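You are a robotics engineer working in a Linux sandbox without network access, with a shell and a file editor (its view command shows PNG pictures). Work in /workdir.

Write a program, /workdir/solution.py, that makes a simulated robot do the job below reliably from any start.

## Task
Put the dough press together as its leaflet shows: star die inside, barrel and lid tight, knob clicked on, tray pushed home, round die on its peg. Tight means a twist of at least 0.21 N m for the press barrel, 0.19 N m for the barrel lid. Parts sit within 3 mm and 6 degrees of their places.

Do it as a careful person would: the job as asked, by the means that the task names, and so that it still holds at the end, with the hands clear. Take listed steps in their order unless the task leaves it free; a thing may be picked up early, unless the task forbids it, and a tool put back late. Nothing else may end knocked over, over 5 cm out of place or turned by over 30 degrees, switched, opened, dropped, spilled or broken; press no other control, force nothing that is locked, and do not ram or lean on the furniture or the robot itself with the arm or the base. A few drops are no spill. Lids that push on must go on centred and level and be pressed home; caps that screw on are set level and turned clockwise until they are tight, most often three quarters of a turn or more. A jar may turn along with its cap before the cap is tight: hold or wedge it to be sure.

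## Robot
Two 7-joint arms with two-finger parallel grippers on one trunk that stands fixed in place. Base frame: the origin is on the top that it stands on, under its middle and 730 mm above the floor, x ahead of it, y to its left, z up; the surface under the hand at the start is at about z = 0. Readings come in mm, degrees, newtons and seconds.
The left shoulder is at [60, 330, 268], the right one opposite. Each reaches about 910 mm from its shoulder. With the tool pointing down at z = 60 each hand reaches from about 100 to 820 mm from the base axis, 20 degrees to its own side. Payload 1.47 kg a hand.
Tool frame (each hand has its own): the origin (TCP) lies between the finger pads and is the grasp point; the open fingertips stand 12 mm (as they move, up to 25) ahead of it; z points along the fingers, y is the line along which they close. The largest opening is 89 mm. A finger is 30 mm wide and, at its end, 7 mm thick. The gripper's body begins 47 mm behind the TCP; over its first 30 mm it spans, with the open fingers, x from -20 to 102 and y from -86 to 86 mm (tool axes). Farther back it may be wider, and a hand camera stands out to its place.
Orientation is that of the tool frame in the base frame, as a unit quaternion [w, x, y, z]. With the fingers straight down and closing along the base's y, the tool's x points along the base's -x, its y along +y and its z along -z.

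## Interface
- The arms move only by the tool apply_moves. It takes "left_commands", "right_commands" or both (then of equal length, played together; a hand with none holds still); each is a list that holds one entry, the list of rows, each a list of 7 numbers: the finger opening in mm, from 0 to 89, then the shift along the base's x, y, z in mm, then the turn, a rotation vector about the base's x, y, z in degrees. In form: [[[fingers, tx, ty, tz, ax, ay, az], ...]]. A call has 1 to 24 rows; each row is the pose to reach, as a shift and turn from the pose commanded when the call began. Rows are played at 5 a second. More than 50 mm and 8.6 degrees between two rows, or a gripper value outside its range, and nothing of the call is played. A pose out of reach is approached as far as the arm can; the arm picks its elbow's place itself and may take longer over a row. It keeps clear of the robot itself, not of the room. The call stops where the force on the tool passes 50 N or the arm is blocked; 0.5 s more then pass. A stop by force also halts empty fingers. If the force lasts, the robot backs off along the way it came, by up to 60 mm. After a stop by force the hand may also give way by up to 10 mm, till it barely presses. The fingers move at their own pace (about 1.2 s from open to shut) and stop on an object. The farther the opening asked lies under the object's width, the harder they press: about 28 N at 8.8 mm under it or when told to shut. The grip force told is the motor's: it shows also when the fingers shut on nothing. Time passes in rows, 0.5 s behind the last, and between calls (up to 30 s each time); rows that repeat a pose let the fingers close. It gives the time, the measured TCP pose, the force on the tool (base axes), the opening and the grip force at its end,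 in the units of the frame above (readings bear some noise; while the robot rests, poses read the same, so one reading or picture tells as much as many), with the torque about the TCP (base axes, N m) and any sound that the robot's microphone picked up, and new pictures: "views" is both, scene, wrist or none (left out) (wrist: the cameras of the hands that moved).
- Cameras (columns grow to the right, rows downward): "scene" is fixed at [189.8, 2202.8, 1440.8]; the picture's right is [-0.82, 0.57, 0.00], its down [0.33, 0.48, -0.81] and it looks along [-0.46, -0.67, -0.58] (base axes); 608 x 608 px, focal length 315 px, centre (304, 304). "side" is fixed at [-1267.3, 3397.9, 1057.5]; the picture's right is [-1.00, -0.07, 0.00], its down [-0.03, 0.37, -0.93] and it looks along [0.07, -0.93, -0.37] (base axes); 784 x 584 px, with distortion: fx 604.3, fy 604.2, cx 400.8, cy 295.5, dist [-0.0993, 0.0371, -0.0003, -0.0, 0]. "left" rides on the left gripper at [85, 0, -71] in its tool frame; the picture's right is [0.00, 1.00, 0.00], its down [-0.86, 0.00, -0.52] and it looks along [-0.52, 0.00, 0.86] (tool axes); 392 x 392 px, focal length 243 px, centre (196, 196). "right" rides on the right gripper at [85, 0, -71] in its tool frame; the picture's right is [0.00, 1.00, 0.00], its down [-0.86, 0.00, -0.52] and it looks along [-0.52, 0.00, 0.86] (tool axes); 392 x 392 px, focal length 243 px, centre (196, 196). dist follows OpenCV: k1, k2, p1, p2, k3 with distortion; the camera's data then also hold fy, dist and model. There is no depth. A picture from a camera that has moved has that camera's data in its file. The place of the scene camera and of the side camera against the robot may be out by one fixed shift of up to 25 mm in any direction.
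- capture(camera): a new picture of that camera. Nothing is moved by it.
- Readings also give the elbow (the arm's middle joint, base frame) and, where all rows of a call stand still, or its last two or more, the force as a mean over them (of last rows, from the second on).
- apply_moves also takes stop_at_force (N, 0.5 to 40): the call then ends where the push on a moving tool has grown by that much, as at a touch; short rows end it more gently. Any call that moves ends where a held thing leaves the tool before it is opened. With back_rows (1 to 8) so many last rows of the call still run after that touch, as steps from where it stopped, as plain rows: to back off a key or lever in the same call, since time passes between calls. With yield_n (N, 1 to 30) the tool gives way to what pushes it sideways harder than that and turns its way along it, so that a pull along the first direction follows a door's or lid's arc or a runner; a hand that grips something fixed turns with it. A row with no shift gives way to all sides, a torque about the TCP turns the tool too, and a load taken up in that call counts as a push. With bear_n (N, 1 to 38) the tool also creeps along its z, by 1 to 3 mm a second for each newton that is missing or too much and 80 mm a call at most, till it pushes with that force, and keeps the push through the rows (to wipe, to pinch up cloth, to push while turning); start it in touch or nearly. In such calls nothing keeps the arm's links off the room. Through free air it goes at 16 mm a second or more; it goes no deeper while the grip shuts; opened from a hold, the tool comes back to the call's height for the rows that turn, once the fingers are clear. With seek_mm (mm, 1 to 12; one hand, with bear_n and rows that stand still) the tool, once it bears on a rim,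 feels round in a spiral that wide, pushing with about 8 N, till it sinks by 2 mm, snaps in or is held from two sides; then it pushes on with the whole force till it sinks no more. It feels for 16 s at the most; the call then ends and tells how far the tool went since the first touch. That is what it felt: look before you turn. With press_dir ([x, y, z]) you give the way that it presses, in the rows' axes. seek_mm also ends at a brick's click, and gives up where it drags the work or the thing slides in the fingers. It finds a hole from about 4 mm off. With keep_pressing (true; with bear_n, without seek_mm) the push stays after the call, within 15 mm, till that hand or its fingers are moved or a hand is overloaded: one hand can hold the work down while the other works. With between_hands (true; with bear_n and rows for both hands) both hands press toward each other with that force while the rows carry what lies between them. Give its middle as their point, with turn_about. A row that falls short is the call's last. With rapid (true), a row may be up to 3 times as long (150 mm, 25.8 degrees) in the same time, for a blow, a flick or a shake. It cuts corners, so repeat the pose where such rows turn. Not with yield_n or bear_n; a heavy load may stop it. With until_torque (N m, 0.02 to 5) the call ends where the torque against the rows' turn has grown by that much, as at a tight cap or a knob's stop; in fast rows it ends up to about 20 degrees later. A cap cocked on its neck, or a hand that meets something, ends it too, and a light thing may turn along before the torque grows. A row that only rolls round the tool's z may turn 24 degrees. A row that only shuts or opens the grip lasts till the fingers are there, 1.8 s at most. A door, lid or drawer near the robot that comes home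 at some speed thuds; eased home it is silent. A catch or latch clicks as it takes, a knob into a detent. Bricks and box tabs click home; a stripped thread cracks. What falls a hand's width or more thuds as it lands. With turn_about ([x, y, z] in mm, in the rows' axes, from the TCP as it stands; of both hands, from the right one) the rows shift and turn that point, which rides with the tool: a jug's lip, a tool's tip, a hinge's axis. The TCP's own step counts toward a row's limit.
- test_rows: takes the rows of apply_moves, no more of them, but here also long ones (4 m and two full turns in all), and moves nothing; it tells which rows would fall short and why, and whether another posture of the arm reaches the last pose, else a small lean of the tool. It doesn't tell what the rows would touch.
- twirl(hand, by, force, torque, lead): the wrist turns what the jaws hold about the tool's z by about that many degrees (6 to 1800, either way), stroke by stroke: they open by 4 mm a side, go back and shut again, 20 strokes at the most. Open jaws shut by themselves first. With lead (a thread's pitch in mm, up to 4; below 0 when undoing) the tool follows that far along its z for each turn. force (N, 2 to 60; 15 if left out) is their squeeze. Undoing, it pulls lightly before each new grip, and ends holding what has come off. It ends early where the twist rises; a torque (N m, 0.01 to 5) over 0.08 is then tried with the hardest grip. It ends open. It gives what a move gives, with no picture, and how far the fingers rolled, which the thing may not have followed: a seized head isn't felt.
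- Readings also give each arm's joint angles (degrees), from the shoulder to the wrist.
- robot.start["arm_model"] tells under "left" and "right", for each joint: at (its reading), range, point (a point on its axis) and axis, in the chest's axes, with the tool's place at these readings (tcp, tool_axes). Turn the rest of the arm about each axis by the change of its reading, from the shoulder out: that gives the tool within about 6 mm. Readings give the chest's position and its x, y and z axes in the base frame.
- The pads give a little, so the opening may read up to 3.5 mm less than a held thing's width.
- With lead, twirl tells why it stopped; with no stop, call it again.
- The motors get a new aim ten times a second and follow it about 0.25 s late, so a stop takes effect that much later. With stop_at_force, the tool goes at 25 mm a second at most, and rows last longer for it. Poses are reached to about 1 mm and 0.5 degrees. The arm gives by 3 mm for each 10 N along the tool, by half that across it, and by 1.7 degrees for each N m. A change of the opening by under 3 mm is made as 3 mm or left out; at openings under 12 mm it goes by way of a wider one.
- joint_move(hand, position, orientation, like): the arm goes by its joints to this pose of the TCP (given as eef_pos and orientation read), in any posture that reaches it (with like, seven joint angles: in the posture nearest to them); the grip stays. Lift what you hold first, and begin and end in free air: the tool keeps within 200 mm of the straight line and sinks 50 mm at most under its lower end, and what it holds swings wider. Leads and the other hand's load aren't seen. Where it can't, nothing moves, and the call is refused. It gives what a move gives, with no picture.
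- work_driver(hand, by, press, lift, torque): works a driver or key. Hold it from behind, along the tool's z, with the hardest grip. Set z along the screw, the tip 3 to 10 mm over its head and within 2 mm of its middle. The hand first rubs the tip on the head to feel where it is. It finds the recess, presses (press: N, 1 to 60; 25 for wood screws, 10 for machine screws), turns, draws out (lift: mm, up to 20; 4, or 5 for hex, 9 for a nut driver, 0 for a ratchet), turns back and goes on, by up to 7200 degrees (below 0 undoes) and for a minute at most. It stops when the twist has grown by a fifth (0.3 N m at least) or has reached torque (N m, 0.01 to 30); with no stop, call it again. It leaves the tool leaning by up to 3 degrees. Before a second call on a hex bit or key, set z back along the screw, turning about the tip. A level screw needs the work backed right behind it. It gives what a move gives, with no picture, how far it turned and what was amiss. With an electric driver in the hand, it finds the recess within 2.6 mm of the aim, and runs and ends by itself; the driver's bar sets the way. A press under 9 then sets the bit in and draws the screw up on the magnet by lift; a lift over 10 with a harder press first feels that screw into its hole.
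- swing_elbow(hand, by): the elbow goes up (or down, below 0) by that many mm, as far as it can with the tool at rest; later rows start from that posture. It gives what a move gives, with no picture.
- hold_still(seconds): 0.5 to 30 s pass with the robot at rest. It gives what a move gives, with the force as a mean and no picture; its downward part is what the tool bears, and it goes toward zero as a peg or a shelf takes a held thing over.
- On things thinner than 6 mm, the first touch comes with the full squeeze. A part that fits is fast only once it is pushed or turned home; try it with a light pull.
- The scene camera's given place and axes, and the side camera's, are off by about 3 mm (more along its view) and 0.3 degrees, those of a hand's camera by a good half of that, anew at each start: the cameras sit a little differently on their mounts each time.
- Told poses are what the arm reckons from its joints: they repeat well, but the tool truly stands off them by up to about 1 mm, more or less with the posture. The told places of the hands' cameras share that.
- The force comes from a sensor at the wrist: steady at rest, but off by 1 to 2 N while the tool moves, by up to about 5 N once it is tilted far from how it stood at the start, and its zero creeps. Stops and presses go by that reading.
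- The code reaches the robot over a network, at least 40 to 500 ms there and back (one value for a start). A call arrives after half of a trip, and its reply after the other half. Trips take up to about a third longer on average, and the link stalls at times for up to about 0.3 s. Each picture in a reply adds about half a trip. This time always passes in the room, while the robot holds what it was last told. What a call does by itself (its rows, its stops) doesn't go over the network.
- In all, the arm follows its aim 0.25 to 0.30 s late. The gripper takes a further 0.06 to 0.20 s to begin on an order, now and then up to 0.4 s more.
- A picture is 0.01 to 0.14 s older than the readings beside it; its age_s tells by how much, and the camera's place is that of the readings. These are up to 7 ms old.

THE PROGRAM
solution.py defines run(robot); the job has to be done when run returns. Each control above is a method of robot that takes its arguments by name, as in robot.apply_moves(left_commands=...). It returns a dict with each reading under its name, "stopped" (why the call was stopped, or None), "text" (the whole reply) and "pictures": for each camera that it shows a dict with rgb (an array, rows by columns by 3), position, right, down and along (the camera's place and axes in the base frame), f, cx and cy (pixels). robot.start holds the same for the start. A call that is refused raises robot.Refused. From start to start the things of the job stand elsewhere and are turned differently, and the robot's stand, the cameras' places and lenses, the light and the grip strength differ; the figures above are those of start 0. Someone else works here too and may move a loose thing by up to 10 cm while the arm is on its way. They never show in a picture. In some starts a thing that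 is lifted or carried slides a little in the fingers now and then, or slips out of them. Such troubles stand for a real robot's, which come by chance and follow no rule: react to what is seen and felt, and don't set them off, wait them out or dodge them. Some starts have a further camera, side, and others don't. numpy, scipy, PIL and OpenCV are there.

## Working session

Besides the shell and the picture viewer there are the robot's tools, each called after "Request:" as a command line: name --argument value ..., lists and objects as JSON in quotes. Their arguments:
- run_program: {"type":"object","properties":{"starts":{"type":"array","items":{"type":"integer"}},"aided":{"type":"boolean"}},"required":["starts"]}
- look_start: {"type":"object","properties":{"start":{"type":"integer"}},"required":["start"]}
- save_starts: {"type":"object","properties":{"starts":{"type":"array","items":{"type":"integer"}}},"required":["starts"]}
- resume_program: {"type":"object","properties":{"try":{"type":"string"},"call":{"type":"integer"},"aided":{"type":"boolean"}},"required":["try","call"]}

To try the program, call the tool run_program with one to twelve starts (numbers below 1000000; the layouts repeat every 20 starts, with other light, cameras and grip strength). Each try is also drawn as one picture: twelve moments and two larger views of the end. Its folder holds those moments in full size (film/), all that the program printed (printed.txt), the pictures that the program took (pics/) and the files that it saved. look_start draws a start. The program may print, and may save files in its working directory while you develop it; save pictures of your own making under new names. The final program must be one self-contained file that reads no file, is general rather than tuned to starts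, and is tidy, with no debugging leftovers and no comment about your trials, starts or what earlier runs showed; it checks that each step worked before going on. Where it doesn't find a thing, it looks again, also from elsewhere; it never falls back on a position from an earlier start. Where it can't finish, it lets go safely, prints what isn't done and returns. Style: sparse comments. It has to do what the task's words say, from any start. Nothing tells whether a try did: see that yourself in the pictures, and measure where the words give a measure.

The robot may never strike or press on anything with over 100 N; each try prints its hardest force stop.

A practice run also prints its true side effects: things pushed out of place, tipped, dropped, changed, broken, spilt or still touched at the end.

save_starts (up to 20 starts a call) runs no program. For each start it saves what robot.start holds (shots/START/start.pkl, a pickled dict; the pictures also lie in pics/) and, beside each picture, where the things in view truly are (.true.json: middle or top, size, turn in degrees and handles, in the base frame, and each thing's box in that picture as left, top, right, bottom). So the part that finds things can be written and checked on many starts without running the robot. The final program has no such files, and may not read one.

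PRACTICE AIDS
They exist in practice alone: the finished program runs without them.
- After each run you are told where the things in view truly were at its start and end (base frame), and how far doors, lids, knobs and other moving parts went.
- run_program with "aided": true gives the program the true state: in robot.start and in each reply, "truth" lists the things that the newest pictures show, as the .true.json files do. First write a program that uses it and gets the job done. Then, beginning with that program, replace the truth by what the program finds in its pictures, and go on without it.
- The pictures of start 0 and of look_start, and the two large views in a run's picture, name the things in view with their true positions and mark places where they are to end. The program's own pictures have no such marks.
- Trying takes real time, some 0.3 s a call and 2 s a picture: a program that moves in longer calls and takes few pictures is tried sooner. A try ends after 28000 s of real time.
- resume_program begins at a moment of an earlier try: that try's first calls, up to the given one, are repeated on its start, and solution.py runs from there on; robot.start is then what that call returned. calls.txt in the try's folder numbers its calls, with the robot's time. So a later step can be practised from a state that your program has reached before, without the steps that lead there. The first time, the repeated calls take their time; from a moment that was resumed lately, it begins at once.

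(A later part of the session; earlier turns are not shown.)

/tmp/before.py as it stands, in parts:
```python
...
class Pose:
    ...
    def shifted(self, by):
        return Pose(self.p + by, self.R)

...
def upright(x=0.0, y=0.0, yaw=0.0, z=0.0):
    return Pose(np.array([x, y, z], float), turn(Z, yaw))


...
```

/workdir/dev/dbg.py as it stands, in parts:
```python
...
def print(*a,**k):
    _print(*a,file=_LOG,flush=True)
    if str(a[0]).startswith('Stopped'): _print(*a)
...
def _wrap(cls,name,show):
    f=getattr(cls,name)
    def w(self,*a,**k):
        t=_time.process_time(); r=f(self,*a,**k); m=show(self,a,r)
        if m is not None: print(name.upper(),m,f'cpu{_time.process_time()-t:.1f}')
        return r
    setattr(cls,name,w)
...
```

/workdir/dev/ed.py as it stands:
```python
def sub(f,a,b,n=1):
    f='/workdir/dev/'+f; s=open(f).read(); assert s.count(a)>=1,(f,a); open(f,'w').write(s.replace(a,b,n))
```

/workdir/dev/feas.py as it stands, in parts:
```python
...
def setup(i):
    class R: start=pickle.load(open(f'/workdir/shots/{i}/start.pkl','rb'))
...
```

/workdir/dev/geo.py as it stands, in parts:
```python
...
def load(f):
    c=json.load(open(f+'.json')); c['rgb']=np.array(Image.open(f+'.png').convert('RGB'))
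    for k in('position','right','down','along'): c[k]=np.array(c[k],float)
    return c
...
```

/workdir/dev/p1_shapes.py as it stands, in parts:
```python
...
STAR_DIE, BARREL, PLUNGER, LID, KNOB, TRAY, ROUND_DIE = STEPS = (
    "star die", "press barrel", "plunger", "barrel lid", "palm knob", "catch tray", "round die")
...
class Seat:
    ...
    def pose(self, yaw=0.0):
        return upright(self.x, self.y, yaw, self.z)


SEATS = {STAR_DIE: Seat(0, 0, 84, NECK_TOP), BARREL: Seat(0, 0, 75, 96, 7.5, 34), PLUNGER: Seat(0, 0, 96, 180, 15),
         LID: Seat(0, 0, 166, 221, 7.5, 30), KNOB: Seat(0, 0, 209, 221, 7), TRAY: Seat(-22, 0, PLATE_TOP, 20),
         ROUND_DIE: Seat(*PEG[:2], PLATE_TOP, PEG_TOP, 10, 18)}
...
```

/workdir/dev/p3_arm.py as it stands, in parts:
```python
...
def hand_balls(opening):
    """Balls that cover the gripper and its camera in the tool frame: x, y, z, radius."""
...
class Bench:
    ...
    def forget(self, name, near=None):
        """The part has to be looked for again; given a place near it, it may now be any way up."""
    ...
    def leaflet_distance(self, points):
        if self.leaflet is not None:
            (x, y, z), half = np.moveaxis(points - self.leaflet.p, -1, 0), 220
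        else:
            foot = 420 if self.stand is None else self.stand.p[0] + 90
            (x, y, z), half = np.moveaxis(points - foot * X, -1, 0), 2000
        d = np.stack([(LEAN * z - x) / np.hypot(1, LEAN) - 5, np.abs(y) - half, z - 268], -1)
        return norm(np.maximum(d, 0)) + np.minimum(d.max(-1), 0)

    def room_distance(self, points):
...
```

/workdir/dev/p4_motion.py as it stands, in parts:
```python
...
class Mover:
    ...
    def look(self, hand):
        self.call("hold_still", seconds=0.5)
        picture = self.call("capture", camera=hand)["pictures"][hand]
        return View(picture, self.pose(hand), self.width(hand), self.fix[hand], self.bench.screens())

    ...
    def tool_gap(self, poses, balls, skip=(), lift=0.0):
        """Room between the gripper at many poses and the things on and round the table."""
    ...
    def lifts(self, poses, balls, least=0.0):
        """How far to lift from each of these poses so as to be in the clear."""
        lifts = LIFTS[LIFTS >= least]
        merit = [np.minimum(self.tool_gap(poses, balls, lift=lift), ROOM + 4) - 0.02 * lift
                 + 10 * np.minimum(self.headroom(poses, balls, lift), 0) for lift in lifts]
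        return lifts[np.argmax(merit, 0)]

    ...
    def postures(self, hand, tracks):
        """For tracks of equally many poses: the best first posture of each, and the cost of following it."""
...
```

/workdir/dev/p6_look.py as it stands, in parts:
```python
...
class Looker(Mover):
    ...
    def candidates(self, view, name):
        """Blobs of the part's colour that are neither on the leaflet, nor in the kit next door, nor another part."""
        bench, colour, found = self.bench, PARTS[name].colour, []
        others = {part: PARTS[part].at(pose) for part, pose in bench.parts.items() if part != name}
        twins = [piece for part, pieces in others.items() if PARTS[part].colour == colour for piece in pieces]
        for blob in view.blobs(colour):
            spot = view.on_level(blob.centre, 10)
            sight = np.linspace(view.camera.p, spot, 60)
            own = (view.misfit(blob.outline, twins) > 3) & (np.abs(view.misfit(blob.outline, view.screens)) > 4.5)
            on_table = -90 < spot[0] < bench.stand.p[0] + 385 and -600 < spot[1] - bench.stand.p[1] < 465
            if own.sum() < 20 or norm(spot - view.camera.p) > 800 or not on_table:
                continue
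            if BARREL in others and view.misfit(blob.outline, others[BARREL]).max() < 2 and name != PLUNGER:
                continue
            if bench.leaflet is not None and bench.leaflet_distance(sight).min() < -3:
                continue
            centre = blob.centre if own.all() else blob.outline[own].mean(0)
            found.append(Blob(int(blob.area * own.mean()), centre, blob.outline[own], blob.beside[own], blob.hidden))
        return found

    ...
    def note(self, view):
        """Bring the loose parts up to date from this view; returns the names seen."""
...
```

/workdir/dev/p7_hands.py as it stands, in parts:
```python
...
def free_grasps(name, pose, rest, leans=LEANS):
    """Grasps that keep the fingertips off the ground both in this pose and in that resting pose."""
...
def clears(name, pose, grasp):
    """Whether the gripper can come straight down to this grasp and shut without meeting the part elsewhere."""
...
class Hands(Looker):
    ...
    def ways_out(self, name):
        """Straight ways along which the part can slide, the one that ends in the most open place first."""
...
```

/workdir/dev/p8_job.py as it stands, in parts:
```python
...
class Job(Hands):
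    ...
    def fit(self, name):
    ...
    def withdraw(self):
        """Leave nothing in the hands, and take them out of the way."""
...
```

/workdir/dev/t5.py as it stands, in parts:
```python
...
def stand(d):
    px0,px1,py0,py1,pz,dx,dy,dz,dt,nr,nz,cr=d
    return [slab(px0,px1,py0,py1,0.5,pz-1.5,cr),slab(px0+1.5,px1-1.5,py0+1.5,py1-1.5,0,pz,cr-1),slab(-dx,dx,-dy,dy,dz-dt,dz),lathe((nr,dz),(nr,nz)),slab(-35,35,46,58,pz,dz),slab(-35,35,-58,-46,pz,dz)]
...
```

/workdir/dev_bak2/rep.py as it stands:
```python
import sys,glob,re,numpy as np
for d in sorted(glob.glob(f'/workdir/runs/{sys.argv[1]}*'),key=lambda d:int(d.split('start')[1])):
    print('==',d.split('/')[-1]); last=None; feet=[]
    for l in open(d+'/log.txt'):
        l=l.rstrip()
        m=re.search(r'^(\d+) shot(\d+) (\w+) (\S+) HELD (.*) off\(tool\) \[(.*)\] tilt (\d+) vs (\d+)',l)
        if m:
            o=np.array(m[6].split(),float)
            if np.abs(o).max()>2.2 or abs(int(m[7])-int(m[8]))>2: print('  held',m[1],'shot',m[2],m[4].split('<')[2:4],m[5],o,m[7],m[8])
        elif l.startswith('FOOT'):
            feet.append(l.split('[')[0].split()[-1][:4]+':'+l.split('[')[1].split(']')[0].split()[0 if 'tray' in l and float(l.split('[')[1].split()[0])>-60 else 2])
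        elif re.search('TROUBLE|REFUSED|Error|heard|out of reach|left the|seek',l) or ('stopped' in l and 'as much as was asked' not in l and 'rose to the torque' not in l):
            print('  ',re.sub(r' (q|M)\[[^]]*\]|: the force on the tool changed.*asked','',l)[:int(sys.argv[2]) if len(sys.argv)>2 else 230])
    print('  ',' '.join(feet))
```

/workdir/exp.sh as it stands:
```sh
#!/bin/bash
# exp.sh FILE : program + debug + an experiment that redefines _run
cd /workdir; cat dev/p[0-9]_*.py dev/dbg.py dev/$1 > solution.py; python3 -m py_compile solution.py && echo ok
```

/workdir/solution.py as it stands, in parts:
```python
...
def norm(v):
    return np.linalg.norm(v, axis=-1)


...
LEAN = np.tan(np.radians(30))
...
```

```bash
cd /workdir; cat dev/feas.py; echo ------; cat dev/spots.py; echo ------; cat dev/cover.py; echo -----; cat dev/x8.py; cat dev/common.py
```

```text
exec(open('/workdir/dev/common.py').read())
import time
SH={0:(0,-100),3:(0,-200),6:(0,50),9:(-50,0),10:(-50,-50),11:(0,-100),12:(-100,0),13:(-50,50),14:(0,-100),15:(-50,50),16:(-50,-50)}
def EXTRA(i):
    for f in glob.glob(f'/workdir/runs/*_start{i}/shots.pkl')[::-1]:
        T={}
        for s in pickle.load(open(f,'rb'))[:14]:
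            for o in s.get('truth') or []: T.setdefault(o['name'],o)
        if all(n in T for n in PARTS): return T
    return {n:dict(centre=(500,350,0),yaw=0,tilt=0) for n in PARTS}
def setup(i):
    class R: start=pickle.load(open(f'/workdir/shots/{i}/start.pkl','rb'))
    j=Job(R); T={}
    for f in glob.glob(f'/workdir/shots/{i}/pics/*.true.json'): T.update({o['name']:o for o in json.load(open(f))['things']})
    j.bench.stand=upright(*(np.array([370,30])+SH.get(i,(0,0))))
    c=T['dough press leaflet']['centre']; j.bench.leaflet=upright(c[0]-96.5,c[1])
    for n in PARTS:
        if n not in T: T[n]=EXTRA(i)[n]
        o=T[n]; x,y,_=o['centre']
        j.bench.parts[n]=upright(x,y,o['yaw'])*resting_poses(n)[1] if o['tilt']>45 else upright(x,y,o['yaw']+90)
    return j
class Done(Exception): pass
def dry(j,n,log):
    """plan fetch without moving"""
    G=seating_grasps(n)
    uses=lambda:j.uses(n)
    def pick(name,grasps,aft):
        h,g,q=j.choose(name,grasps,aft); pose=j.bench.parts[name]
        c=j.descents(h,[pose*g],g.opening,[name])[1][0]; lean=np.degrees(np.arccos(min(1,-(pose*g).R[2,2])))
        log.append(f"{h[0]}{lean:.0f}:{c:.0f}+{aft(h,g):.0f}")
        j.load[h]=Load(name,g.inverse(),g.width,settled(name,j.bench.parts.pop(name))); return h
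    def set_down(h,then=()):
        L=j.load[h]; p,q,c=j.set_down_plan(h,L,then); log.append(f'down{c:.0f}'); j.bench.parts[L.name]=upright(*p.at(PARTS[L.name].middle)[:2])*settled(L.name,p); j.load[h]=None
    def meeting(*a):
        r=Job.meeting(j,*a); log.append(f'meet{r[0].p.round()}'); h=other(a[0]); j.load={a[0]:None,h:Load(n,r[1].inverse(),r[1].width,upright())}; set_down(h,uses()); raise Done
    def forget(name,near):
        d=(near-j.bench.parts[name].at(PARTS[name].middle))*[1,1,0]; p=j.bench.parts[name].shifted(d)
        if solid_distance((near*[1,1,0]+5*Z)[None],j.bench.stand,STAND[:1])[0]>0: p=p.shifted(-PARTS[name].lowest(p)*Z)
        j.bench.parts[name]=p; log.append(f'SHOVE{d[:2].round().astype(int).tolist()}'); raise Done
    j.bench.forget=forget; j.travel=j.grip=lambda *a:None
    j.pick,j.set_down,j.meeting=pick,set_down,meeting
    for _ in range(6):
        try:
            if j.bench.parts[n].tilt>3: raise Awkward()
            h=j.pick(n,G,lambda h,g:j.seating_plan(h,Load(n,g.inverse(),g.width,upright()))[2])
            if n==TRAY: log.append(f'to{(j.seating_plan(h,j.load[h])[0].p-j.bench.stand.p)[0]:.0f}')
            j.load[h]=None; return True
        except Awkward:
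            try: j.straighten(n,uses())
            except Done: pass
            except Trouble as e: log.append('FAIL '+str(e)); j.load={h:None for h in HANDS}; return False
if __name__=='__main__':
  for i in map(int,sys.argv[1:]):
    j=setup(i); out=[]; t=time.time()
    for n in PARTS:
        if n not in j.bench.parts: continue
        log=[]; dry(j,n,log)
        out.append(n.split()[-1][:4]+' '+' '.join(log)); j.bench.parts[n]=j.bench.stand*SEATS[n].pose(); j.bench.fitted.add(n)
    print(i,' | '.join(out),f'{time.time()-t:.0f}s',flush=True)
------
exec(open('/workdir/dev/feas.py').read().split("if __name__")[0])
for i in map(int,sys.argv[1:]):
    j=setup(i); out=[]
    for n in PARTS:
        log=[]; p0=j.bench.parts[n].at(PARTS[n].middle); ch=j.choose; last=[]
        def choose(name,*a): last.append(j.bench.parts[name].at(PARTS[name].middle)); return Job.choose(j,name,*a)
        j.choose=choose
        ok=dry(j,n,log); moves=sum('down' in l for l in log)
        if moves or not ok: out.append(f"{n.split()[-1][:4]}{'' if ok else ' BAD'} x{moves} c{sum(int(l[4:]) for l in log if 'down' in l)} {(last[-1]-j.bench.stand.p)[:2].round().astype(int).tolist()} d{norm((last[-1]-p0)[:2]):.0f}")
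        j.bench.parts[n]=j.bench.stand*SEATS[n].pose(); j.bench.fitted.add(n)
    print(i,' | '.join(out),flush=True)
------
exec(open('/workdir/dev/feas.py').read().split("if __name__")[0])
import copy
def case(seed):
    r=np.random.default_rng(seed); i=int(r.integers(20)); j=copy.deepcopy(BASE[i]) if i in BASE else None
    if j is None: BASE[i]=setup(i); BASE[i].robot=None; j=copy.deepcopy(BASE[i])
    k=int(r.integers(7)); n=STEPS[k]; b=j.bench
    for m in STEPS[:k]: b.parts[m]=b.stand*SEATS[m].pose(); b.fitted.add(m)
    rests=resting_poses(n)
    while True:
        rest=rests[int(r.integers(len(rests)))]
        if r.random()<0.65: p=b.stand.p[:2]+r.normal(0,120,2)
        else: p=b.stand.p[:2]+[r.uniform(-430,370),r.uniform(-575,450)]
        for z in (0,12,72):
            pose=upright(*p,r.uniform(0,360),z)*rest; pts=pose.at(PARTS[n].points); mid=pose.at(PARTS[n].middle)
            if z and solid_distance((mid*[1,1,0]+(z-1)*Z)[None],b.stand,STAND[:3])[0]>0: continue
            feet=min(rod_distance(pts,a.foot,a.foot+200*Z,63).min() for a in j.arms.values())
            if p[0]>-50 and b.room_distance(pts).min()>(-5 if abs(p[1]-b.leaflet.p[1])<220 and p[0]>b.stand.p[0] else 0) and b.clutter_distance(pts,[n]).min()>-0.6 and feet>0 and not (p[0]>b.leaflet.p[0] and abs(p[1]-b.leaflet.p[1])<220):
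                if seed>=1000:
                    if z: continue
                    way=turn(Z,r.uniform(0,360))@X; hit=False
                    for s in range(200):
                        q=pts+(s+1)*2*way
                        feet=min(rod_distance(q,a.foot,a.foot+200*Z,63).min() for a in j.arms.values())
                        if q[:,0].mean()<-50 or q[:,1].mean()>b.stand.p[1]+430: break
                        hit=min(b.room_distance(q).min()+5*(b.leaflet_distance(q).min()<5),b.clutter_distance(q,[n]).min(),feet)<0
                        if hit: break
                    if not hit: continue
                    pose=pose.shifted(2*s*way)
                b.parts[n]=pose; return i,j,n,pose
BASE={}
if __name__=='__main__':
  for seed in (range(int(sys.argv[1]),int(sys.argv[2])) if sys.argv[1]!='l' else map(int,sys.argv[2:])):
    i,j,n,pose=case(seed); log=[]; t=time.time()
    ok=dry(j,n,log); m=pose.at(PARTS[n].middle)
    print(seed,'OK' if ok else 'BAD',i,n.replace(' ','_'),'tilt',round(pose.tilt),'abs',m.round().astype(int).tolist(),'rel',(m-j.bench.stand.p).round().astype(int).tolist()[:2],' '.join(log),f'{time.time()-t:.0f}s',flush=True)
-----


def _run(robot):
    import re
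    j=Job(robot); j.bench.stand=upright(470,30); j.bench.fitted=set(STEPS); out=[]
    j.bench.room_distance=lambda p:np.minimum(solid_distance(p,upright(),POST_FOOT),rod_distance(p,*POST))
    def probe(hand,poses):
        a=j.aim[hand]
        return robot.test_rows(**{hand+'_commands':[[[float(v) for v in (j.opening[hand],*(p.p-a.p),*rotvec(p.R@a.R.T))] for p in poses]]})['text']
    for hand,foot,az in (('right','right',25),('left','right',60)):
      u=turn(Z,az)@X; c=j.arms[foot].foot
      for lean in (0,25,46):
        for roll in (0,90,180):
            R=turn(Z,az)@turn(Y,lean)@DOWN@turn(Z,roll)
            if (R[:,2]@u)>1e-6: R=turn(Z,az)@turn(Y,-lean)@DOWN@turn(Z,roll)
            _,q,cost=j.cheapest(hand,[[Pose(c+260*u+220*Z,R),Pose(c+200*u+60*Z,R)]])
            if cost>=BARRED: continue
            try: j.travel(hand,q)
            except Trouble: continue
            for op in (70,0):
              j.opening[hand]=op
              for z in (35,70,110,150):
                t=probe(hand,[Pose(c+260*u+z*Z,R),Pose(c+30*u+z*Z,R)])
                m=re.findall(r'row (\d+): (.*?); short by ([\d.]+)',t)
                out.append((hand,az,lean,roll,op,z,R,c,u,m,j.joints(hand)))
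            j.opening[hand]=89
    _pk.dump(out,open('guard.pkl','wb'))
import pickle,json,sys,glob
from PIL import Image
for f in sorted(glob.glob('/workdir/dev/p[0-9]_*.py')): exec(compile(open(f).read(),f,'exec'))
np.set_printoptions(suppress=True,linewidth=200,precision=2)
def q2R(q): return Rotation.from_quat([q[1],q[2],q[3],q[0]]).as_matrix()
def startview(i,h):
    s=pickle.load(open(f'/workdir/shots/{i}/start.pkl','rb'))
    return View(s['pictures'][h],Pose(np.array(s[h+'_eef_pos']),q2R(s[h+'_orientation'])),89)
def shotview(s,g=None):
    if g is None: g=s['st'][s['hand']+'_grip_width'] if 'st' in s else 89
    return View(s,Pose(*s['pose']),g)
def overlay(v,pieces=(),pts=None,sc=3,crop=None):
    im=cv2.resize(np.clip(v.rgb,0,255).astype(np.uint8),None,fx=sc,fy=sc,interpolation=cv2.INTER_CUBIC)
    for p in pieces:
        h=cv2.convexHull(((v.project(p)+0.5)*sc-0.5).astype(np.float32))
        cv2.polylines(im,[np.round(h*8).astype(np.int32)],True,(255,255,255),1,cv2.LINE_AA,3)
    if pts is not None:
        for q in pts:
            x,y=np.round((q+0.5)*sc-0.5).astype(int)
            if 0<=x<im.shape[1] and 0<=y<im.shape[0]: im[y,x]=(0,255,255)
    if crop is not None:
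        c,w=crop; x,y=(np.array(c)*sc).astype(int); im=np.pad(im,((w,w),(w,w),(0,0)))[y+w//2:y+w//2+w,x+w//2:x+w//2+w]
    return im[::-1,::-1]
def tile(ims,cols,out):
    ims=list(ims); ims+= [np.zeros_like(ims[0])]*(-len(ims)%cols)
    Image.fromarray(np.vstack([np.hstack(ims[i:i+cols]) for i in range(0,len(ims),cols)])).save(out)
def load_shots(run):
    S=pickle.load(open(sorted(glob.glob(f'/workdir/runs/{run}*'))[0]+'/shots.pkl','rb'))
    return S
def sview(s,S=None):
    v=shotview(s)
    f=s['fix'] or (S and next((t['fix'] for t in S if t['fix'] and t['hand']==s['hand']),None))
    if f: v.camera=v.told*Pose(*f)
    if s.get('stand'):
        b=Bench(); b.stand=Pose(*s['stand']); b.parts={n:Pose(*p) for n,p in s['parts'].items()}
        b.fitted={n for n,p in b.parts.items() if norm(p.p-b.stand.at(SEATS[n].pose().p))<1}
        v.screens=b.screens(); v.screened=v.paint(v.screens)
    return v
def true_pose(o):
    n=o['name']; c=np.array(o['centre'],float)
    if o['tilt']==0: return upright(c[0],c[1],o['yaw']+90,round(c[2]-PARTS[n].height/2-0.01))
def things(s): return {o['name']:o for o in s['truth'] or []}
def middle(n): return PARTS[n].middle
def tilt(p): return p.tilt
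```

```bash
cd /workdir; for f in 4 5 6 7; do echo "== x$f"; cat dev/x$f.py | head -40; done; grep -n "" runs/036_start1003/calls.txt | sed -n '362,385p' | cut -c1-220; cat runs/036_start1003/printed.txt; tail -12 dev/dbg.py
```

```text
== x4


_leg=Mover.leg; _dropped=set(); _rng=np.random.default_rng(int(_time.time()*1000)%100000)
def _l(self,hand,q,halvings=3):
    L=self.load[hand]
    if L and L.name not in _dropped and _rng.random()<0.55:
        _dropped.add(L.name)
        _leg(self,hand,self.joints(hand)+(q-self.joints(hand))*_rng.uniform(0.2,1),halvings)
        a=_rng.uniform(0,2*np.pi); ax=np.array([np.cos(a),np.sin(a),0])*_rng.uniform(0,5); v=np.r_[_rng.normal(0,6,2),8]
        self.load[hand]=None; self.bench.forget(L.name,self.pose(hand).p)
        self.play(hand,[np.r_[v*k,ax*k] for k in (1,2,3)])
        self.opening[hand]=L.width+20
        self.play(hand,[np.r_[v*k,-ax*k] for k in (1,2,3)])
        raise Trouble(f"TEST drop of {L.name}")
    return _leg(self,hand,q,halvings)
Mover.leg=_l
_wrap(Job,'drag',lambda s,a,r:a[0])
== x5


def _run(robot):
    j=Job(robot); j.bench.stand=upright(370,-170); j.bench.fitted=set(STEPS)
    def mv(h,q,label=''):
        q=np.array(q,float); t=j.state['clock']; a=j.joints(h)
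        p,R=(x[0] for x in j.arms[h].tool(q)); x,y,z,w=Rotation.from_matrix(R).as_quat()
        try: r=j.call('joint_move',hand=h,position=p.tolist(),orientation=[float(v) for v in (w,x,y,z)],like=q.tolist())
        except Refusal as e: _print(label,e); return
        if label: _print(label,'dt%.1f exp%.1f'%(j.state['clock']-t,1.16+0.0175*np.abs(q-a).max()),a.round(),q.round(),j.joints(h).round(),r['stopped'])
    mv('left',[0,-45,0,110,0,115,-120])
    q0=np.array([57,-13,2,155,-17,82,-32.]); q1=np.array([47.39,17.46,-25,119.46,-29.73,81.44,143.47])
    up=np.array([50,-25,0,130,0,80,0.])
    mv('right',[10,-25,0,120,0,85,80]); mv('right',up); mv('right',q0,'to q0')
    mv('right',q1,'direct')
    mv('right',q0,'back')
    for k in (1,2): mv('right',q0+(q1-q0)*k/2,'half')
    for k in (1,0): mv('right',q0+(q1-q0)*k/2,'half back')
    for k in (1,2,3,4): mv('right',q0+(q1-q0)*k/4,'quarter')
    mv('right',q0,'back')
    mv('right',np.r_[q1[:6],q0[6]],'no roll')
    mv('right',q1,'roll')
== x6


def _run(robot):
    robot.start['arm_model']=_pk.load(open('/workdir/shots/1/start.pkl','rb'))['arm_model'] if 'arm_model' not in robot.start else robot.start['arm_model']
    j=Job(robot); j.bench.stand=upright(370,30); j.bench.fitted=set(STEPS)
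    def mv(h,q,label=''):
        q=np.array(q,float); t=j.state['clock']; a=j.joints(h)
        p,R=(x[0] for x in j.arms[h].tool(q)); x,y,z,w=Rotation.from_matrix(R).as_quat()
        try: r=j.call('joint_move',hand=h,position=p.tolist(),orientation=[float(v) for v in (w,x,y,z)],like=q.tolist())
        except Refusal as e: _print(label,e); return
        if label: _print(label,'dt%.1f exp%.1f'%(j.state['clock']-t,1.16+0.0175*np.abs(q-a).max()),a.round(),q.round(),j.joints(h).round(),r['stopped'],j.joints('left'))
    q1=np.array([47.39,17.46,-25,119.46,-29.73,81.44,143.47])
    mv('right',q1,'direct')
== x7


_once=set()
_so=Job.standing_out
def _s(self,hand,name):
    r=_so(self,hand,name)
    if name in (BARREL,LID) and name not in _once:
        _once.add(name); print('TROUBLE TEST fault',name); return 5.0
    return r
Job.standing_out=_s
_lg=Job.let_go
def _g(self,hand,pose):
    import sys
    if sys._getframe(1).f_code.co_name=='start_tray' and TRAY not in _once:
        _once.add(TRAY); raise Trouble('TEST tray caught')
    return _lg(self,hand,pose)
Job.let_go=_g
_sv=Job.survey
def _v(self):
    _sv(self); b=self.bench
    for n in ():
        try:
            for _ in range(3):
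                p=self.locate(n); before=p.p.copy()
                if n==TRAY:
                    b.parts[n]=p*Pose(2*PARTS[n].middle,turn(Y,180)); st=self.still_there; self.still_there=lambda *a:True
                    try: self.turn_over(n,())
                    finally: self.still_there=st
                else: self.move(n,resting_poses(n)[1])
                if n in b.parts: break
            print('TROUBLE TEST set odd',n); b.forget(n,b.parts[n].p)
        except Trouble as e: print('TROUBLE TEST setup failed',n,e); self.recover(n)
Job.survey=_v
_ch=Job.check_hold; _twice=set()
def _c(self,hand):
    import sys
    _ch(self,hand); L=self.load[hand]
    if sys._getframe(1).f_code.co_name=='fetch' and L.name not in _twice and L.name!=TRAY:
        _twice.add(L.name); place=self.bench.stand*SEATS[L.name].pose()
        f=self.foot(hand); self.go(hand,self.aim[hand].shifted((SEATS[L.name].entry+12-f.p[2])*Z))
362:362 672.2 s capture
363:363 673.9 s joint_move
364:364 675.1 s hold_still
365:365 675.2 s capture
366:366 677.2 s joint_move
367:367 678.9 s joint_move
368:368 680.0 s hold_still
369:369 680.2 s capture
370:370 681.9 s joint_move
371:371 683.2 s joint_move
372:372 684.4 s hold_still
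373:373 684.7 s capture
374:374 687.4 s joint_move
375:375 688.6 s hold_still
376:376 688.7 s capture
377:377 690.6 s joint_move
378:378 693.8 s joint_move
379:379 696.1 s joint_move
380:380 697.7 s joint_move
381:381 700.3 s joint_move
382:382 701.4 s hold_still
383:383 701.6 s capture
384:384 704.7 s joint_move
385:385 706.3 s joint_move
Stopped, as the palm knob was not found. Not fitted: palm knob, catch tray, round die.
    r=_fs(*a); print('SLIDE',r); return r
def _save():
    _pk.dump(SHOTS,open('shots.pkl','wb'))
_run=run
def run(robot):
    t=_time.process_time()
    try: _run(robot)
    except Exception as e:
        import traceback; print(traceback.format_exc()); _print('EXC',repr(e)[:150])
    finally:
        _save(); print('cpu',round(_time.process_time()-t),'calls',NCALL[0])
_wrap(Job,"stem_shows",lambda s,a,r:f"{r}")
```

```bash
cd /workdir; cp -r dev dev_bak6; cp solution.py dev_bak6/solution_036.py; cd dev; cat > t.py <<'EOF'
from ed import sub
sub('p3_arm.py','''        if self.leaflet is not None:
            (x, y, z), half = np.moveaxis(points - self.leaflet.p, -1, 0), 220
        else:
            foot = 420 if self.stand is None else self.stand.p[0] + 90
            (x, y, z), half = np.moveaxis(points - foot * X, -1, 0), 2000
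        d = np.stack([(LEAN * z - x) / np.hypot(1, LEAN) - 5, np.abs(y) - half, z - 268], -1)
        return norm(np.maximum(d, 0)) + np.minimum(d.max(-1), 0)
''','''        """Distance to the sheet and the prop behind its middle; till they are found, to anywhere they may be."""
        if self.leaflet is None:
            foot, prop = (420 if self.stand is None else self.stand.p[0] + 90) * X, 2000
        else:
            foot, prop = self.leaflet.p, 130
        x, y, z = np.moveaxis(points - foot, -1, 0)
        before = (LEAN * z - x) / np.hypot(1, LEAN)
        d = np.array([[np.abs(before + 2) - 7, np.abs(y) - 220, z - 268], [before - 5, np.abs(y) - prop, z - 268]])
        return (np.linalg.norm(np.maximum(d, 0), axis=1) + np.minimum(d.max(1), 0)).min(0)
''')
sub('p6_look.py','np.linspace(view.camera.p, spot, 60)','np.linspace(view.camera.p, spot, 240)')
EOF
PYTHONPATH=. python3 t.py; ls ../runs/036_start1003/pics | awk -F_ '$1>340' | grep png | tr '\n' ' '; cat ../runs/036_start1003/pics/369_*.json | head -c 900; echo; sed -n 335,362p ../runs/036_start1003/calls.txt | tr '\n' ';'
```

```text
344_right.png 358_right.png 362_right.png 367_right.png 375_right.png 378_right.png 381_right.png 384_right.png 389_right.png 392_right.png 396_right.png 399_right.png 403_right.png 408_right.png 411_right.png 416_right.png 420_right.png 423_right.png 430_right.png 436_right.png 439_right.png 448_left.png 454_left.png 460_left.png 463_left.png 466_left.png 470_left.png 476_right.png 481_right.png 485_right.png 489_right.png 492_right.png 497_right.png 500_right.png 503_right.png 506_right.png 509_right.png 517_right.png 521_right.png 527_right.png 535_left.png 540_left.png 
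335 638.4 s hold_still;336 638.6 s capture;337 641.5 s joint_move;338 642.6 s hold_still;339 642.8 s capture;340 645.6 s joint_move;341 647.3 s joint_move;342 648.5 s hold_still;343 648.6 s capture;344 651.3 s joint_move;345 652.5 s hold_still;346 652.6 s capture;347 654.6 s joint_move;348 656.0 s joint_move;349 657.2 s hold_still;350 657.3 s capture;351 659.9 s joint_move;352 661.0 s hold_still;353 661.2 s capture;354 662.9 s joint_move;355 664.3 s joint_move;356 665.4 s hold_still;357 665.6 s capture;358 667.6 s joint_move;359 669.3 s joint_move;360 670.9 s joint_move;361 672.1 s hold_still;362 672.2 s capture;cat: '../runs/036_start1003/pics/369_*.json': No such file or directory
```

```bash
cd /workdir; python3 - <<'EOF'
import glob,os,re
c=[l.split() for l in open('runs/036_start1003/calls.txt') if 'capture' in l]
p=sorted(os.path.basename(f) for f in glob.glob('runs/036_start1003/pics/*.png') if not os.path.basename(f).startswith('000'))
print(len(c),len(p))
print([(a[0],b[:3]) for a,b in zip(c,p)][-46:-30])
EOF
head -3 runs/036_start1003/calls.txt; sed -n 296,325p runs/036_start1003/calls.txt | tr '\n' ';'; python3 -c "
import json;print(json.load(open('/workdir/runs/036_start1003/pics/375_right.json')))"
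```

```text
95 95
[('271', '313'), ('277', '319'), ('292', '335'), ('295', '338'), ('300', '344'), ('314', '358'), ('317', '362'), ('322', '367'), ('330', '375'), ('333', '378'), ('336', '381'), ('339', '384'), ('343', '389'), ('346', '392'), ('350', '396'), ('353', '399')]
1 1.1 s hold_still
2 1.3 s capture
3 2.6 s hold_still
296 579.7 s apply_moves;297 582.6 s apply_moves;298 584.3 s apply_moves;299 585.5 s hold_still;300 585.6 s capture;301 587.1 s apply_moves;302 588.6 s apply_moves;303 593.6 s joint_move;304 595.1 s apply_moves;305 598.8 s apply_moves;306 600.0 s apply_moves;307 601.5 s apply_moves;308 603.0 s apply_moves;309 604.4 s apply_moves;310 605.5 s apply_moves;311 606.9 s joint_move;312 608.4 s joint_move;313 609.5 s hold_still;314 609.7 s capture;315 611.4 s apply_moves;316 612.5 s hold_still;317 612.7 s capture;318 614.0 s apply_moves;319 616.9 s apply_moves;320 618.6 s apply_moves;321 619.8 s hold_still;322 620.0 s capture;323 621.4 s apply_moves;324 623.0 s apply_moves;325 624.7 s joint_move;{'position': [405.3, -313.1, 425.9], 'right': [-0.7087, -0.7055, -0.0008], 'down': [-0.7054, 0.7085, 0.0215], 'along': [-0.0146, 0.0158, -0.9998], 'f': 242.6, 'cx': 196.0, 'cy': 196.0, 'age_s': 0.093}
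```

```bash
cd /workdir; sed -n 325,331p runs/036_start1003/calls.txt | tr '\n' ';'; python3 - <<'EOF'
import json,glob
T={}
for f in glob.glob('/workdir/shots/3/pics/*.true.json'): T.update({o['name']:o for o in json.load(open(f))['things']})
print({k:(v['centre'],v.get('size')) for k,v in T.items()})
EOF
cat > dev/x9.py <<'EOF'


def _run(robot):
    if 'arm_model' not in robot.start: robot.start['arm_model']=_pk.load(open('/workdir/shots/3/start.pkl','rb'))['arm_model']
    j=Job(robot); b=j.bench; b.stand=upright(370,-170); b.leaflet=upright(LX,LY)
    for m in STEPS[:4]: b.parts[m]=b.stand*SEATS[m].pose(); b.fitted.add(m)
    j.note(j.look('right')); j.note(j.look('left'))
    b.forget(KNOB,j.pose('right').p); j.whim=2
    try:
        for n in STEPS[4:]: j.fit(n)
    except Trouble as t: _print('Stopped',t)
    j.withdraw()
_wrap(Job,'drag',lambda s,a,r:a[0])
EOF
```

```text
325 624.7 s joint_move;326 627.4 s hold_still;327 629.0 s joint_move;328 631.1 s apply_moves;329 632.3 s hold_still;330 632.5 s capture;331 633.7 s joint_move;{'star die': ([320.0, 165.0, 6.0], [43.0, 43.0, 12.0]), 'plunger': ([396.0, 80.0, 63.0], [35.0, 35.0, 125.0]), 'catch tray': ([178.0, -199.0, 13.0], [56.0, 115.0, 26.0]), 'round die': ([324.0, -15.0, 6.0], [43.0, 43.0, 12.0]), 'press barrel': ([210.0, -549.0, 27.0], [60.0, 60.0, 105.0]), 'barrel lid': ([415.0, -31.0, 10.0], [56.0, 56.0, 20.0]), 'palm knob': ([260.0, -377.0, 15.0], [42.0, 42.0, 30.0]), 'dough press leaflet': ([586.0, -180.0, 133.0], [420.0, 193.0, 265.0]), 'caddy handle': ([460.0, 330.0, 67.0], [44.0, 44.0, 134.0]), 'dye pot': ([360.0, 320.0, 29.0], [52.0, 51.0, 58.0])}
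```

```bash
cd /workdir; sed -i 's/upright(LX,LY)/upright(488,-180)/' dev/x9.py; ./exp.sh x9.py
```

```text
ok
```

Request:
resume_program --try "036_start1003" --call 326 --aided true

```text
start 1003: the program ran to its end; ended at 1054 s after 249 calls; force stops 0; side effects: none; picture: runs/037_start1003/film.png
truly, at the start (base frame, mm): star die middle [320.0, 165.0, 6.0], turned 169.0 degrees; plunger middle [396.0, 80.0, 63.0], turned -175.0 degrees; catch tray middle [178.0, -199.0, 13.0], turned -34.0 degrees; round die middle [324.0, -15.0, 6.0], turned 162.0 degrees; press barrel middle [210.0, -549.0, 27.0], turned 18.0 degrees; barrel lid middle [415.0, -31.0, 10.0], turned -5.0 degrees; palm knob middle [260.0, -377.0, 15.0], turned -123.0 degrees; dough press leaflet middle [586.0, -180.0, 133.0], turned -92.0 degrees; caddy handle middle [460.0, 330.0, 67.0], turned -90.0 degrees
truly, at the end (base frame, mm): plunger middle [370.0, -171.0, 159.0], turned -169.0 degrees; catch tray middle [178.0, -199.0, 13.0], turned -34.0 degrees; round die middle [324.0, -15.0, 6.0], turned 162.0 degrees; press barrel middle [370.0, -170.0, 127.0], turned -135.0 degrees; barrel lid middle [370.0, -170.0, 176.0], turned -57.0 degrees; palm knob middle [599.0, -402.0, 19.0], turned -174.0 degrees
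Stopped there was no way to get at the palm knob
```

```bash
cd /workdir; cat r.sh; grep -nE "TROUBLE|EXAMINE|CHOOSE|DRAG|ROUTE" runs/037_start1003/log.txt | cut -c1-220 | head -50
```

```text
#!/bin/bash
python3 dev/rep.py $1 ${2:-150} | grep -v "Awkward there was no way to take" | sed -E 's/ cpu[0-9.]+$//; s/TROUBLE Trouble //; s/F\[[^]]*\] //' | uniq -c | sed -E 's/^ +1 +/ /' | awk -v N=${3:-45} '/== /{n=0} {n++; if(n<N || /cpu.*calls/) print}'
15:ROUTE 3 cpu0.2
20:EXAMINE palm knob [ 611.1 -385.7   15. ] tilt 0 truth ([611.0, -385.0, 18.0], 0) cpu1.2
21:TROUBLE Awkward there was no way to take the palm knob
22:TROUBLE Awkward there was no way to take the palm knob
24:ROUTE 2 cpu0.4
33:DRAG palm knob cpu3.4
35:ROUTE 2 cpu0.1
40:ROUTE 3 cpu0.1
48:ROUTE 3 cpu0.1
53:EXAMINE palm knob [ 599.2 -401.9   15. ] tilt 0 truth ([599.0, -402.0, 19.0], 41) cpu1.1
54:TROUBLE Awkward there was no way to take the palm knob
55:TROUBLE Awkward there was no way to take the palm knob
56:TROUBLE Awkward there was no way to get at the palm knob
64:ROUTE 3 cpu0.2
69:EXAMINE palm knob [ 599.7 -401.9   15. ] tilt 0 truth ([599.0, -402.0, 19.0], 41) cpu1.2
70:TROUBLE Awkward there was no way to take the palm knob
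71:TROUBLE Awkward there was no way to take the palm knob
72:TROUBLE Awkward there was no way to get at the palm knob
79:ROUTE 3 cpu0.2
84:EXAMINE palm knob [ 599.1 -402.3   15. ] tilt 0 truth ([599.0, -402.0, 19.0], 41) cpu1.2
85:TROUBLE Awkward there was no way to take the palm knob
86:TROUBLE Awkward there was no way to take the palm knob
87:TROUBLE Awkward there was no way to get at the palm knob
91:ROUTE 2 cpu0.1
98:ROUTE 3 cpu0.2
103:EXAMINE palm knob [ 599.  -402.4   15. ] tilt 0 truth ([599.0, -402.0, 19.0], 41) cpu1.2
104:TROUBLE Awkward there was no way to take the palm knob
105:TROUBLE Awkward there was no way to take the palm knob
106:TROUBLE Awkward there was no way to get at the palm knob
117:ROUTE 3 cpu0.2
123:EXAMINE palm knob [ 600.1 -401.2   15. ] tilt 0 truth ([599.0, -402.0, 19.0], 41) cpu1.1
124:TROUBLE Awkward there was no way to take the palm knob
125:TROUBLE Awkward there was no way to take the palm knob
126:TROUBLE Awkward there was no way to get at the palm knob
127:ROUTE 2 cpu0.1
136:ROUTE 3 cpu0.1
141:EXAMINE palm knob [ 598.8 -402.7   15. ] tilt 0 truth ([599.0, -402.0, 19.0], 41) cpu0.9
142:TROUBLE Awkward there was no way to take the palm knob
143:TROUBLE Awkward there was no way to take the palm knob
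144:TROUBLE Awkward there was no way to get at the palm knob
152:ROUTE 3 cpu0.1
158:EXAMINE palm knob [ 599.8 -401.5   15. ] tilt 0 truth ([599.0, -402.0, 19.0], 41) cpu0.9
159:TROUBLE Awkward there was no way to take the palm knob
160:TROUBLE Awkward there was no way to take the palm knob
161:TROUBLE Awkward there was no way to get at the palm knob
171:ROUTE 3 cpu0.2
176:EXAMINE palm knob [ 599.8 -401.5   15. ] tilt 0 truth ([599.0, -402.0, 19.0], 41) cpu1.3
177:TROUBLE Awkward there was no way to take the palm knob
178:TROUBLE Awkward there was no way to take the palm knob
179:TROUBLE Awkward there was no way to get at the palm knob
```

View /workdir/runs/037_start1003/film.png

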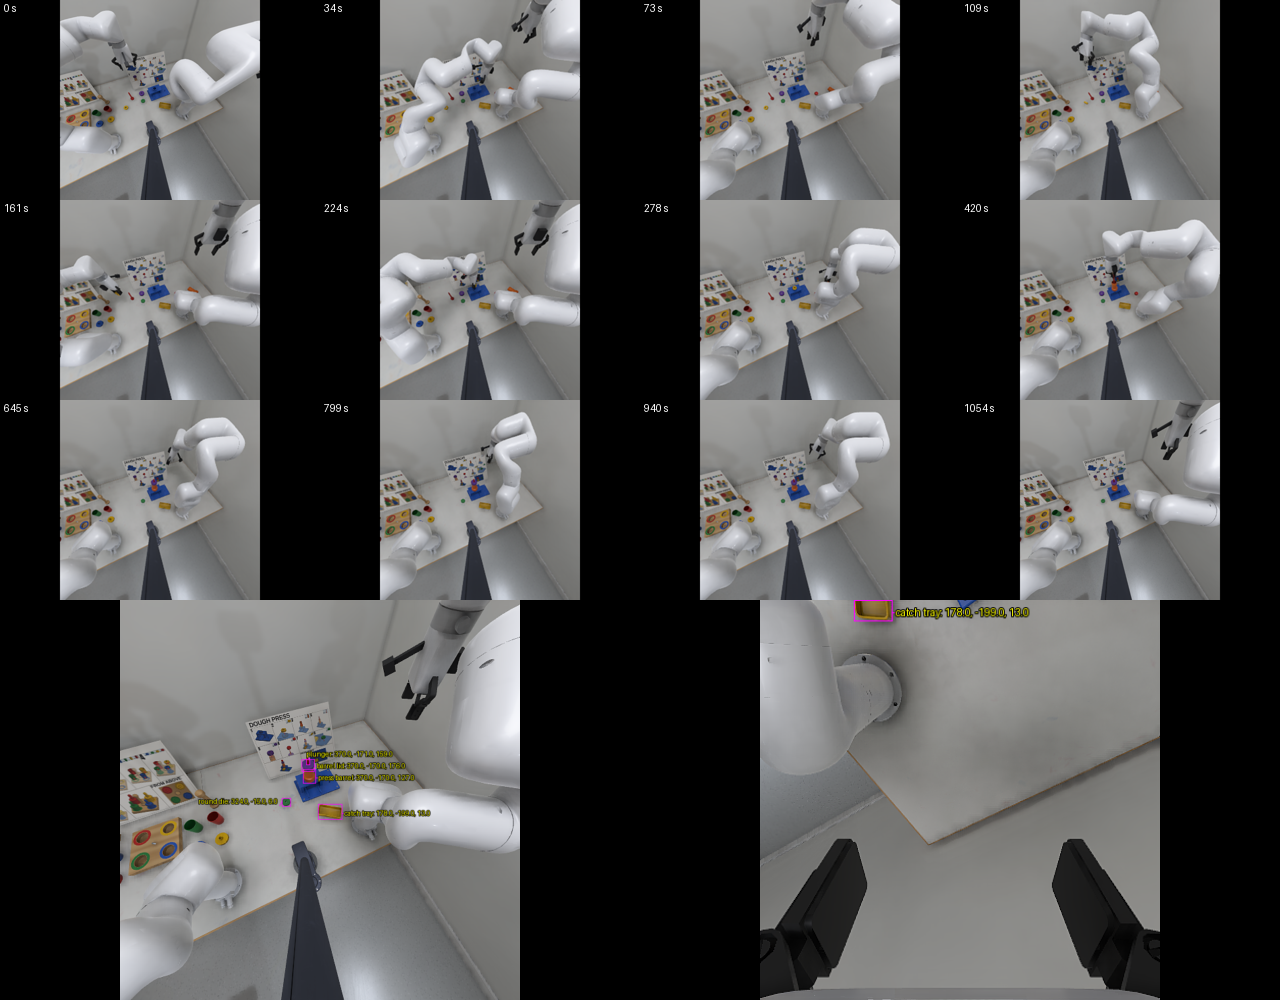

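```bash
cd /workdir; sed -n 20,36p runs/037_start1003/log.txt | cut -c1-260; cd dev; cat > t24.py <<'EOF'
exec(open('/workdir/dev/feas.py').read().split("if __name__")[0])
j=setup(3); b=j.bench; b.leaflet=upright(488,-180)
for m in STEPS[:4]: b.parts[m]=b.stand*SEATS[m].pose(); b.fitted.add(m)
for p in [(611,-385),(599,-402)]:
    pose=b.parts[KNOB]=upright(*p)
    print(p,'ways',[w[:2].round().tolist() for w in j.ways_out(KNOB)[:8]])
    G=[g for g in free_grasps(KNOB,pose,pose) if clears(KNOB,pose,g)]
    P=[pose*g for g in G]; balls=hand_balls(53)
    g0=j.tool_gap(P,balls,[KNOB]); print(len(G),'clear at goal',(g0>1.5).sum(),g0.max())
    k=np.nonzero(g0>1.5)[0]
    if len(k):
        P=[P[i] for i in k]; L=j.lifts(P,balls,110)
        gaps=np.min([j.tool_gap(P,balls,[KNOB],s*L) for s in (0,.1,.25,.5,.75,1)],0)
        print('clear on way',(gaps>1.5).sum(),gaps.max())
        c0=j.postures('right',[[p] for p in P])[1]; c1=j.postures('right',[[p.shifted(l*Z),p] for p,l in zip(P,L)])[1]
        for i in np.argsort(c0)[:10]: print(P[i].R[:,2].round(2),'gap',g0[k[i]].round(),gaps[i].round(),'lift',L[i],'cost',c0[i].round(),c1[i].round())
EOF
OMP_NUM_THREADS=1 python3 t24.py
```

```text
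EXAMINE palm knob [ 611.1 -385.7   15. ] tilt 0 truth ([611.0, -385.0, 18.0], 0) cpu1.2
TROUBLE Awkward there was no way to take the palm knob
TROUBLE Awkward there was no way to take the palm knob
27 t664.2 r grip<travel<drag<straighten<fetch  p[ 580.4 -407.7  213.1] tilt15.0 F[-0.6  0.   0. ] M[-0.01, -0.08, -0.02] w0.0/18.2 q[-15, 4, 3, 118, 13, 47, -50]
ROUTE 2 cpu0.4
28 t666.4 r leg<follow<travel<drag<straighten  p[ 625.2 -590.6  245.8] tilt18.9 F[-0.1  0.2  0.1] M[-0.03, -0.01, -0.02] w0.0/18.4 q[-16, 16, -12, 100, 11, 46, -17] like-err1
29 t670.3 r leg<follow<travel<drag<straighten  p[ 615.1 -400.9  155.6] tilt54.9 F[-1.4 -0.5 -0.1] M[0.06, -0.13, -0.19] w0.0/18.5 q[-24, 50, -1, 65, 41, 104, 136] like-err1
30 t672.0 r go<drag<straighten<fetch<lower  p[ 615.3 -401.    75.5] tilt54.9 F[-1.4 -0.5  0.2] M[0.01, -0.14, -0.19] w0.0/19.2 q[-24, 57, -1, 66, 40, 98, 131]
31 t675.7 r touch<drag<straighten<fetch<lower {'stop_at_force': 5.0} p[ 615.7 -401.1   51. ] tilt54.9 F[-1.6 -0.7  0.5] M[0.01, -0.16, -0.22] w0.0/18.6 q[-23, 60, -1, 65, 40, 96, 130] !! stopped in row 15 (right hand): the force on the tool changed by as much 
32 t677.0 r touch<drag<straighten<fetch<lower {'stop_at_force': 5.0} p[ 615.8 -401.1   51. ] tilt54.9 F[-1.5 -0.5  1. ] M[0.04, -0.14, -0.19] w0.0/18.4 q[-23, 60, -1, 65, 40, 96, 130] !! stopped in row 3 (right hand): the force on the tool changed by as much a
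33 t678.1 r go<drag<straighten<fetch<lower  p[ 615.8 -401.3   50.9] tilt54.9 F[-2.2 -0.6  2.8] M[0.05, -0.12, -0.19] w0.0/18.8 q[-23, 60, -1, 65, 40, 96, 130]
34 t683.6 r drag<straighten<fetch<lower<click_on {'stop_at_force': 15} p[ 552.7 -463.9   49.1] tilt54.9 F[-1.3 -0.7  0.3] M[0.02, -0.12, -0.18] w0.0/19.2 q[-28, 54, -4, 75, 37, 97, 121]
35 t686.1 r drag<straighten<fetch<lower<click_on {'stop_at_force': 15} p[ 530.3 -486.2   49.1] tilt54.9 F[-1.4 -0.4  0. ] M[0.04, -0.13, -0.18] w0.0/18.8 q[-30, 53, -6, 77, 36, 98, 118]
DRAG palm knob cpu3.4
36 t687.6 r rise<travel<look_at<hunt<locate  p[ 530.1 -485.8   84.3] tilt54.8 F[-1.4 -0.6  0.1] M[0.04, -0.14, -0.2] w0.0/18.7 q[-30, 49, -6, 78, 36, 100, 120]
ROUTE 2 cpu0.1
37 t689.2 r leg<follow<travel<look_at<hunt  p[ 459.8 -515.9  172.2] tilt39.8 F[-1.  -0.9  0.3] M[0.09, -0.14, -0.13] w0.0/18.1 q[-22, 32, -7, 84, 7, 104, 118] like-err0
(611, -385) ways [[0.0, -120.0], [-31.0, -116.0], [-60.0, -104.0], [31.0, -116.0], [-85.0, -85.0], [-104.0, -60.0], [-12.0, 43.0], [60.0, -104.0]]
540 clear at goal 30 34.55795916408232
clear on way 0 -9.279582725959866
[-0.07  0.7  -0.71] gap 17.0 -12.0 lift 165.0 cost 1.0 1.0
[-0.07  0.7  -0.71] gap 18.0 -11.0 lift 165.0 cost 1.0 1.0
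[ 0.07  0.7  -0.71] gap 12.0 -13.0 lift 165.0 cost 1.0 1.0
[ 0.07  0.7  -0.71] gap 11.0 -14.0 lift 165.0 cost 1.0 1.0
[ 0.09  0.82 -0.56] gap 21.0 -12.0 lift 165.0 cost 1.0 1.0
[ 0.09  0.82 -0.56] gap 17.0 -13.0 lift 165.0 cost 1.0 1.0
[-0.09  0.82 -0.56] gap 30.0 -11.0 lift 165.0 cost 1.0 1.0
[-0.09  0.82 -0.56] gap 35.0 -10.0 lift 165.0 cost 1.0 1.0
[ 0.26  0.79 -0.56] gap 7.0 -12.0 lift 165.0 cost 1.0 1.0
[ 0.26  0.79 -0.56] gap 4.0 -12.0 lift 200.0 cost 1.0 1.0
(599, -402) ways [[0.0, -120.0], [-31.0, -116.0], [-60.0, -104.0], [31.0, -116.0], [-85.0, -85.0], [-104.0, -60.0], [60.0, -104.0], [-116.0, -31.0]]
540 clear at goal 34 36.75846793161543
clear on way 5 8.238545143394571
[-0.07  0.7  -0.71] gap 25.0 -4.0 lift 165.0 cost 1.0 1.0
[-0.07  0.7  -0.71] gap 22.0 -6.0 lift 165.0 cost 1.0 1.0
[ 0.07  0.7  -0.71] gap 21.0 -8.0 lift 165.0 cost 1.0 1.0
[ 0.07  0.7  -0.71] gap 19.0 -10.0 lift 165.0 cost 1.0 1.0
[-0.09  0.82 -0.56] gap 32.0 -3.0 lift 165.0 cost 1.0 1.0
[-0.09  0.82 -0.56] gap 33.0 -7.0 lift 165.0 cost 1.0 1.0
[ 0.22  0.67 -0.71] gap 10.0 -11.0 lift 165.0 cost 1.0 1.0
[ 0.22  0.67 -0.71] gap 6.0 -12.0 lift 165.0 cost 1.0 1.0
[ 0.09  0.82 -0.56] gap 28.0 -6.0 lift 165.0 cost 1.0 1.0
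[ 0.09  0.82 -0.56] gap 25.0 -10.0 lift 165.0 cost 1.0 1.0
```

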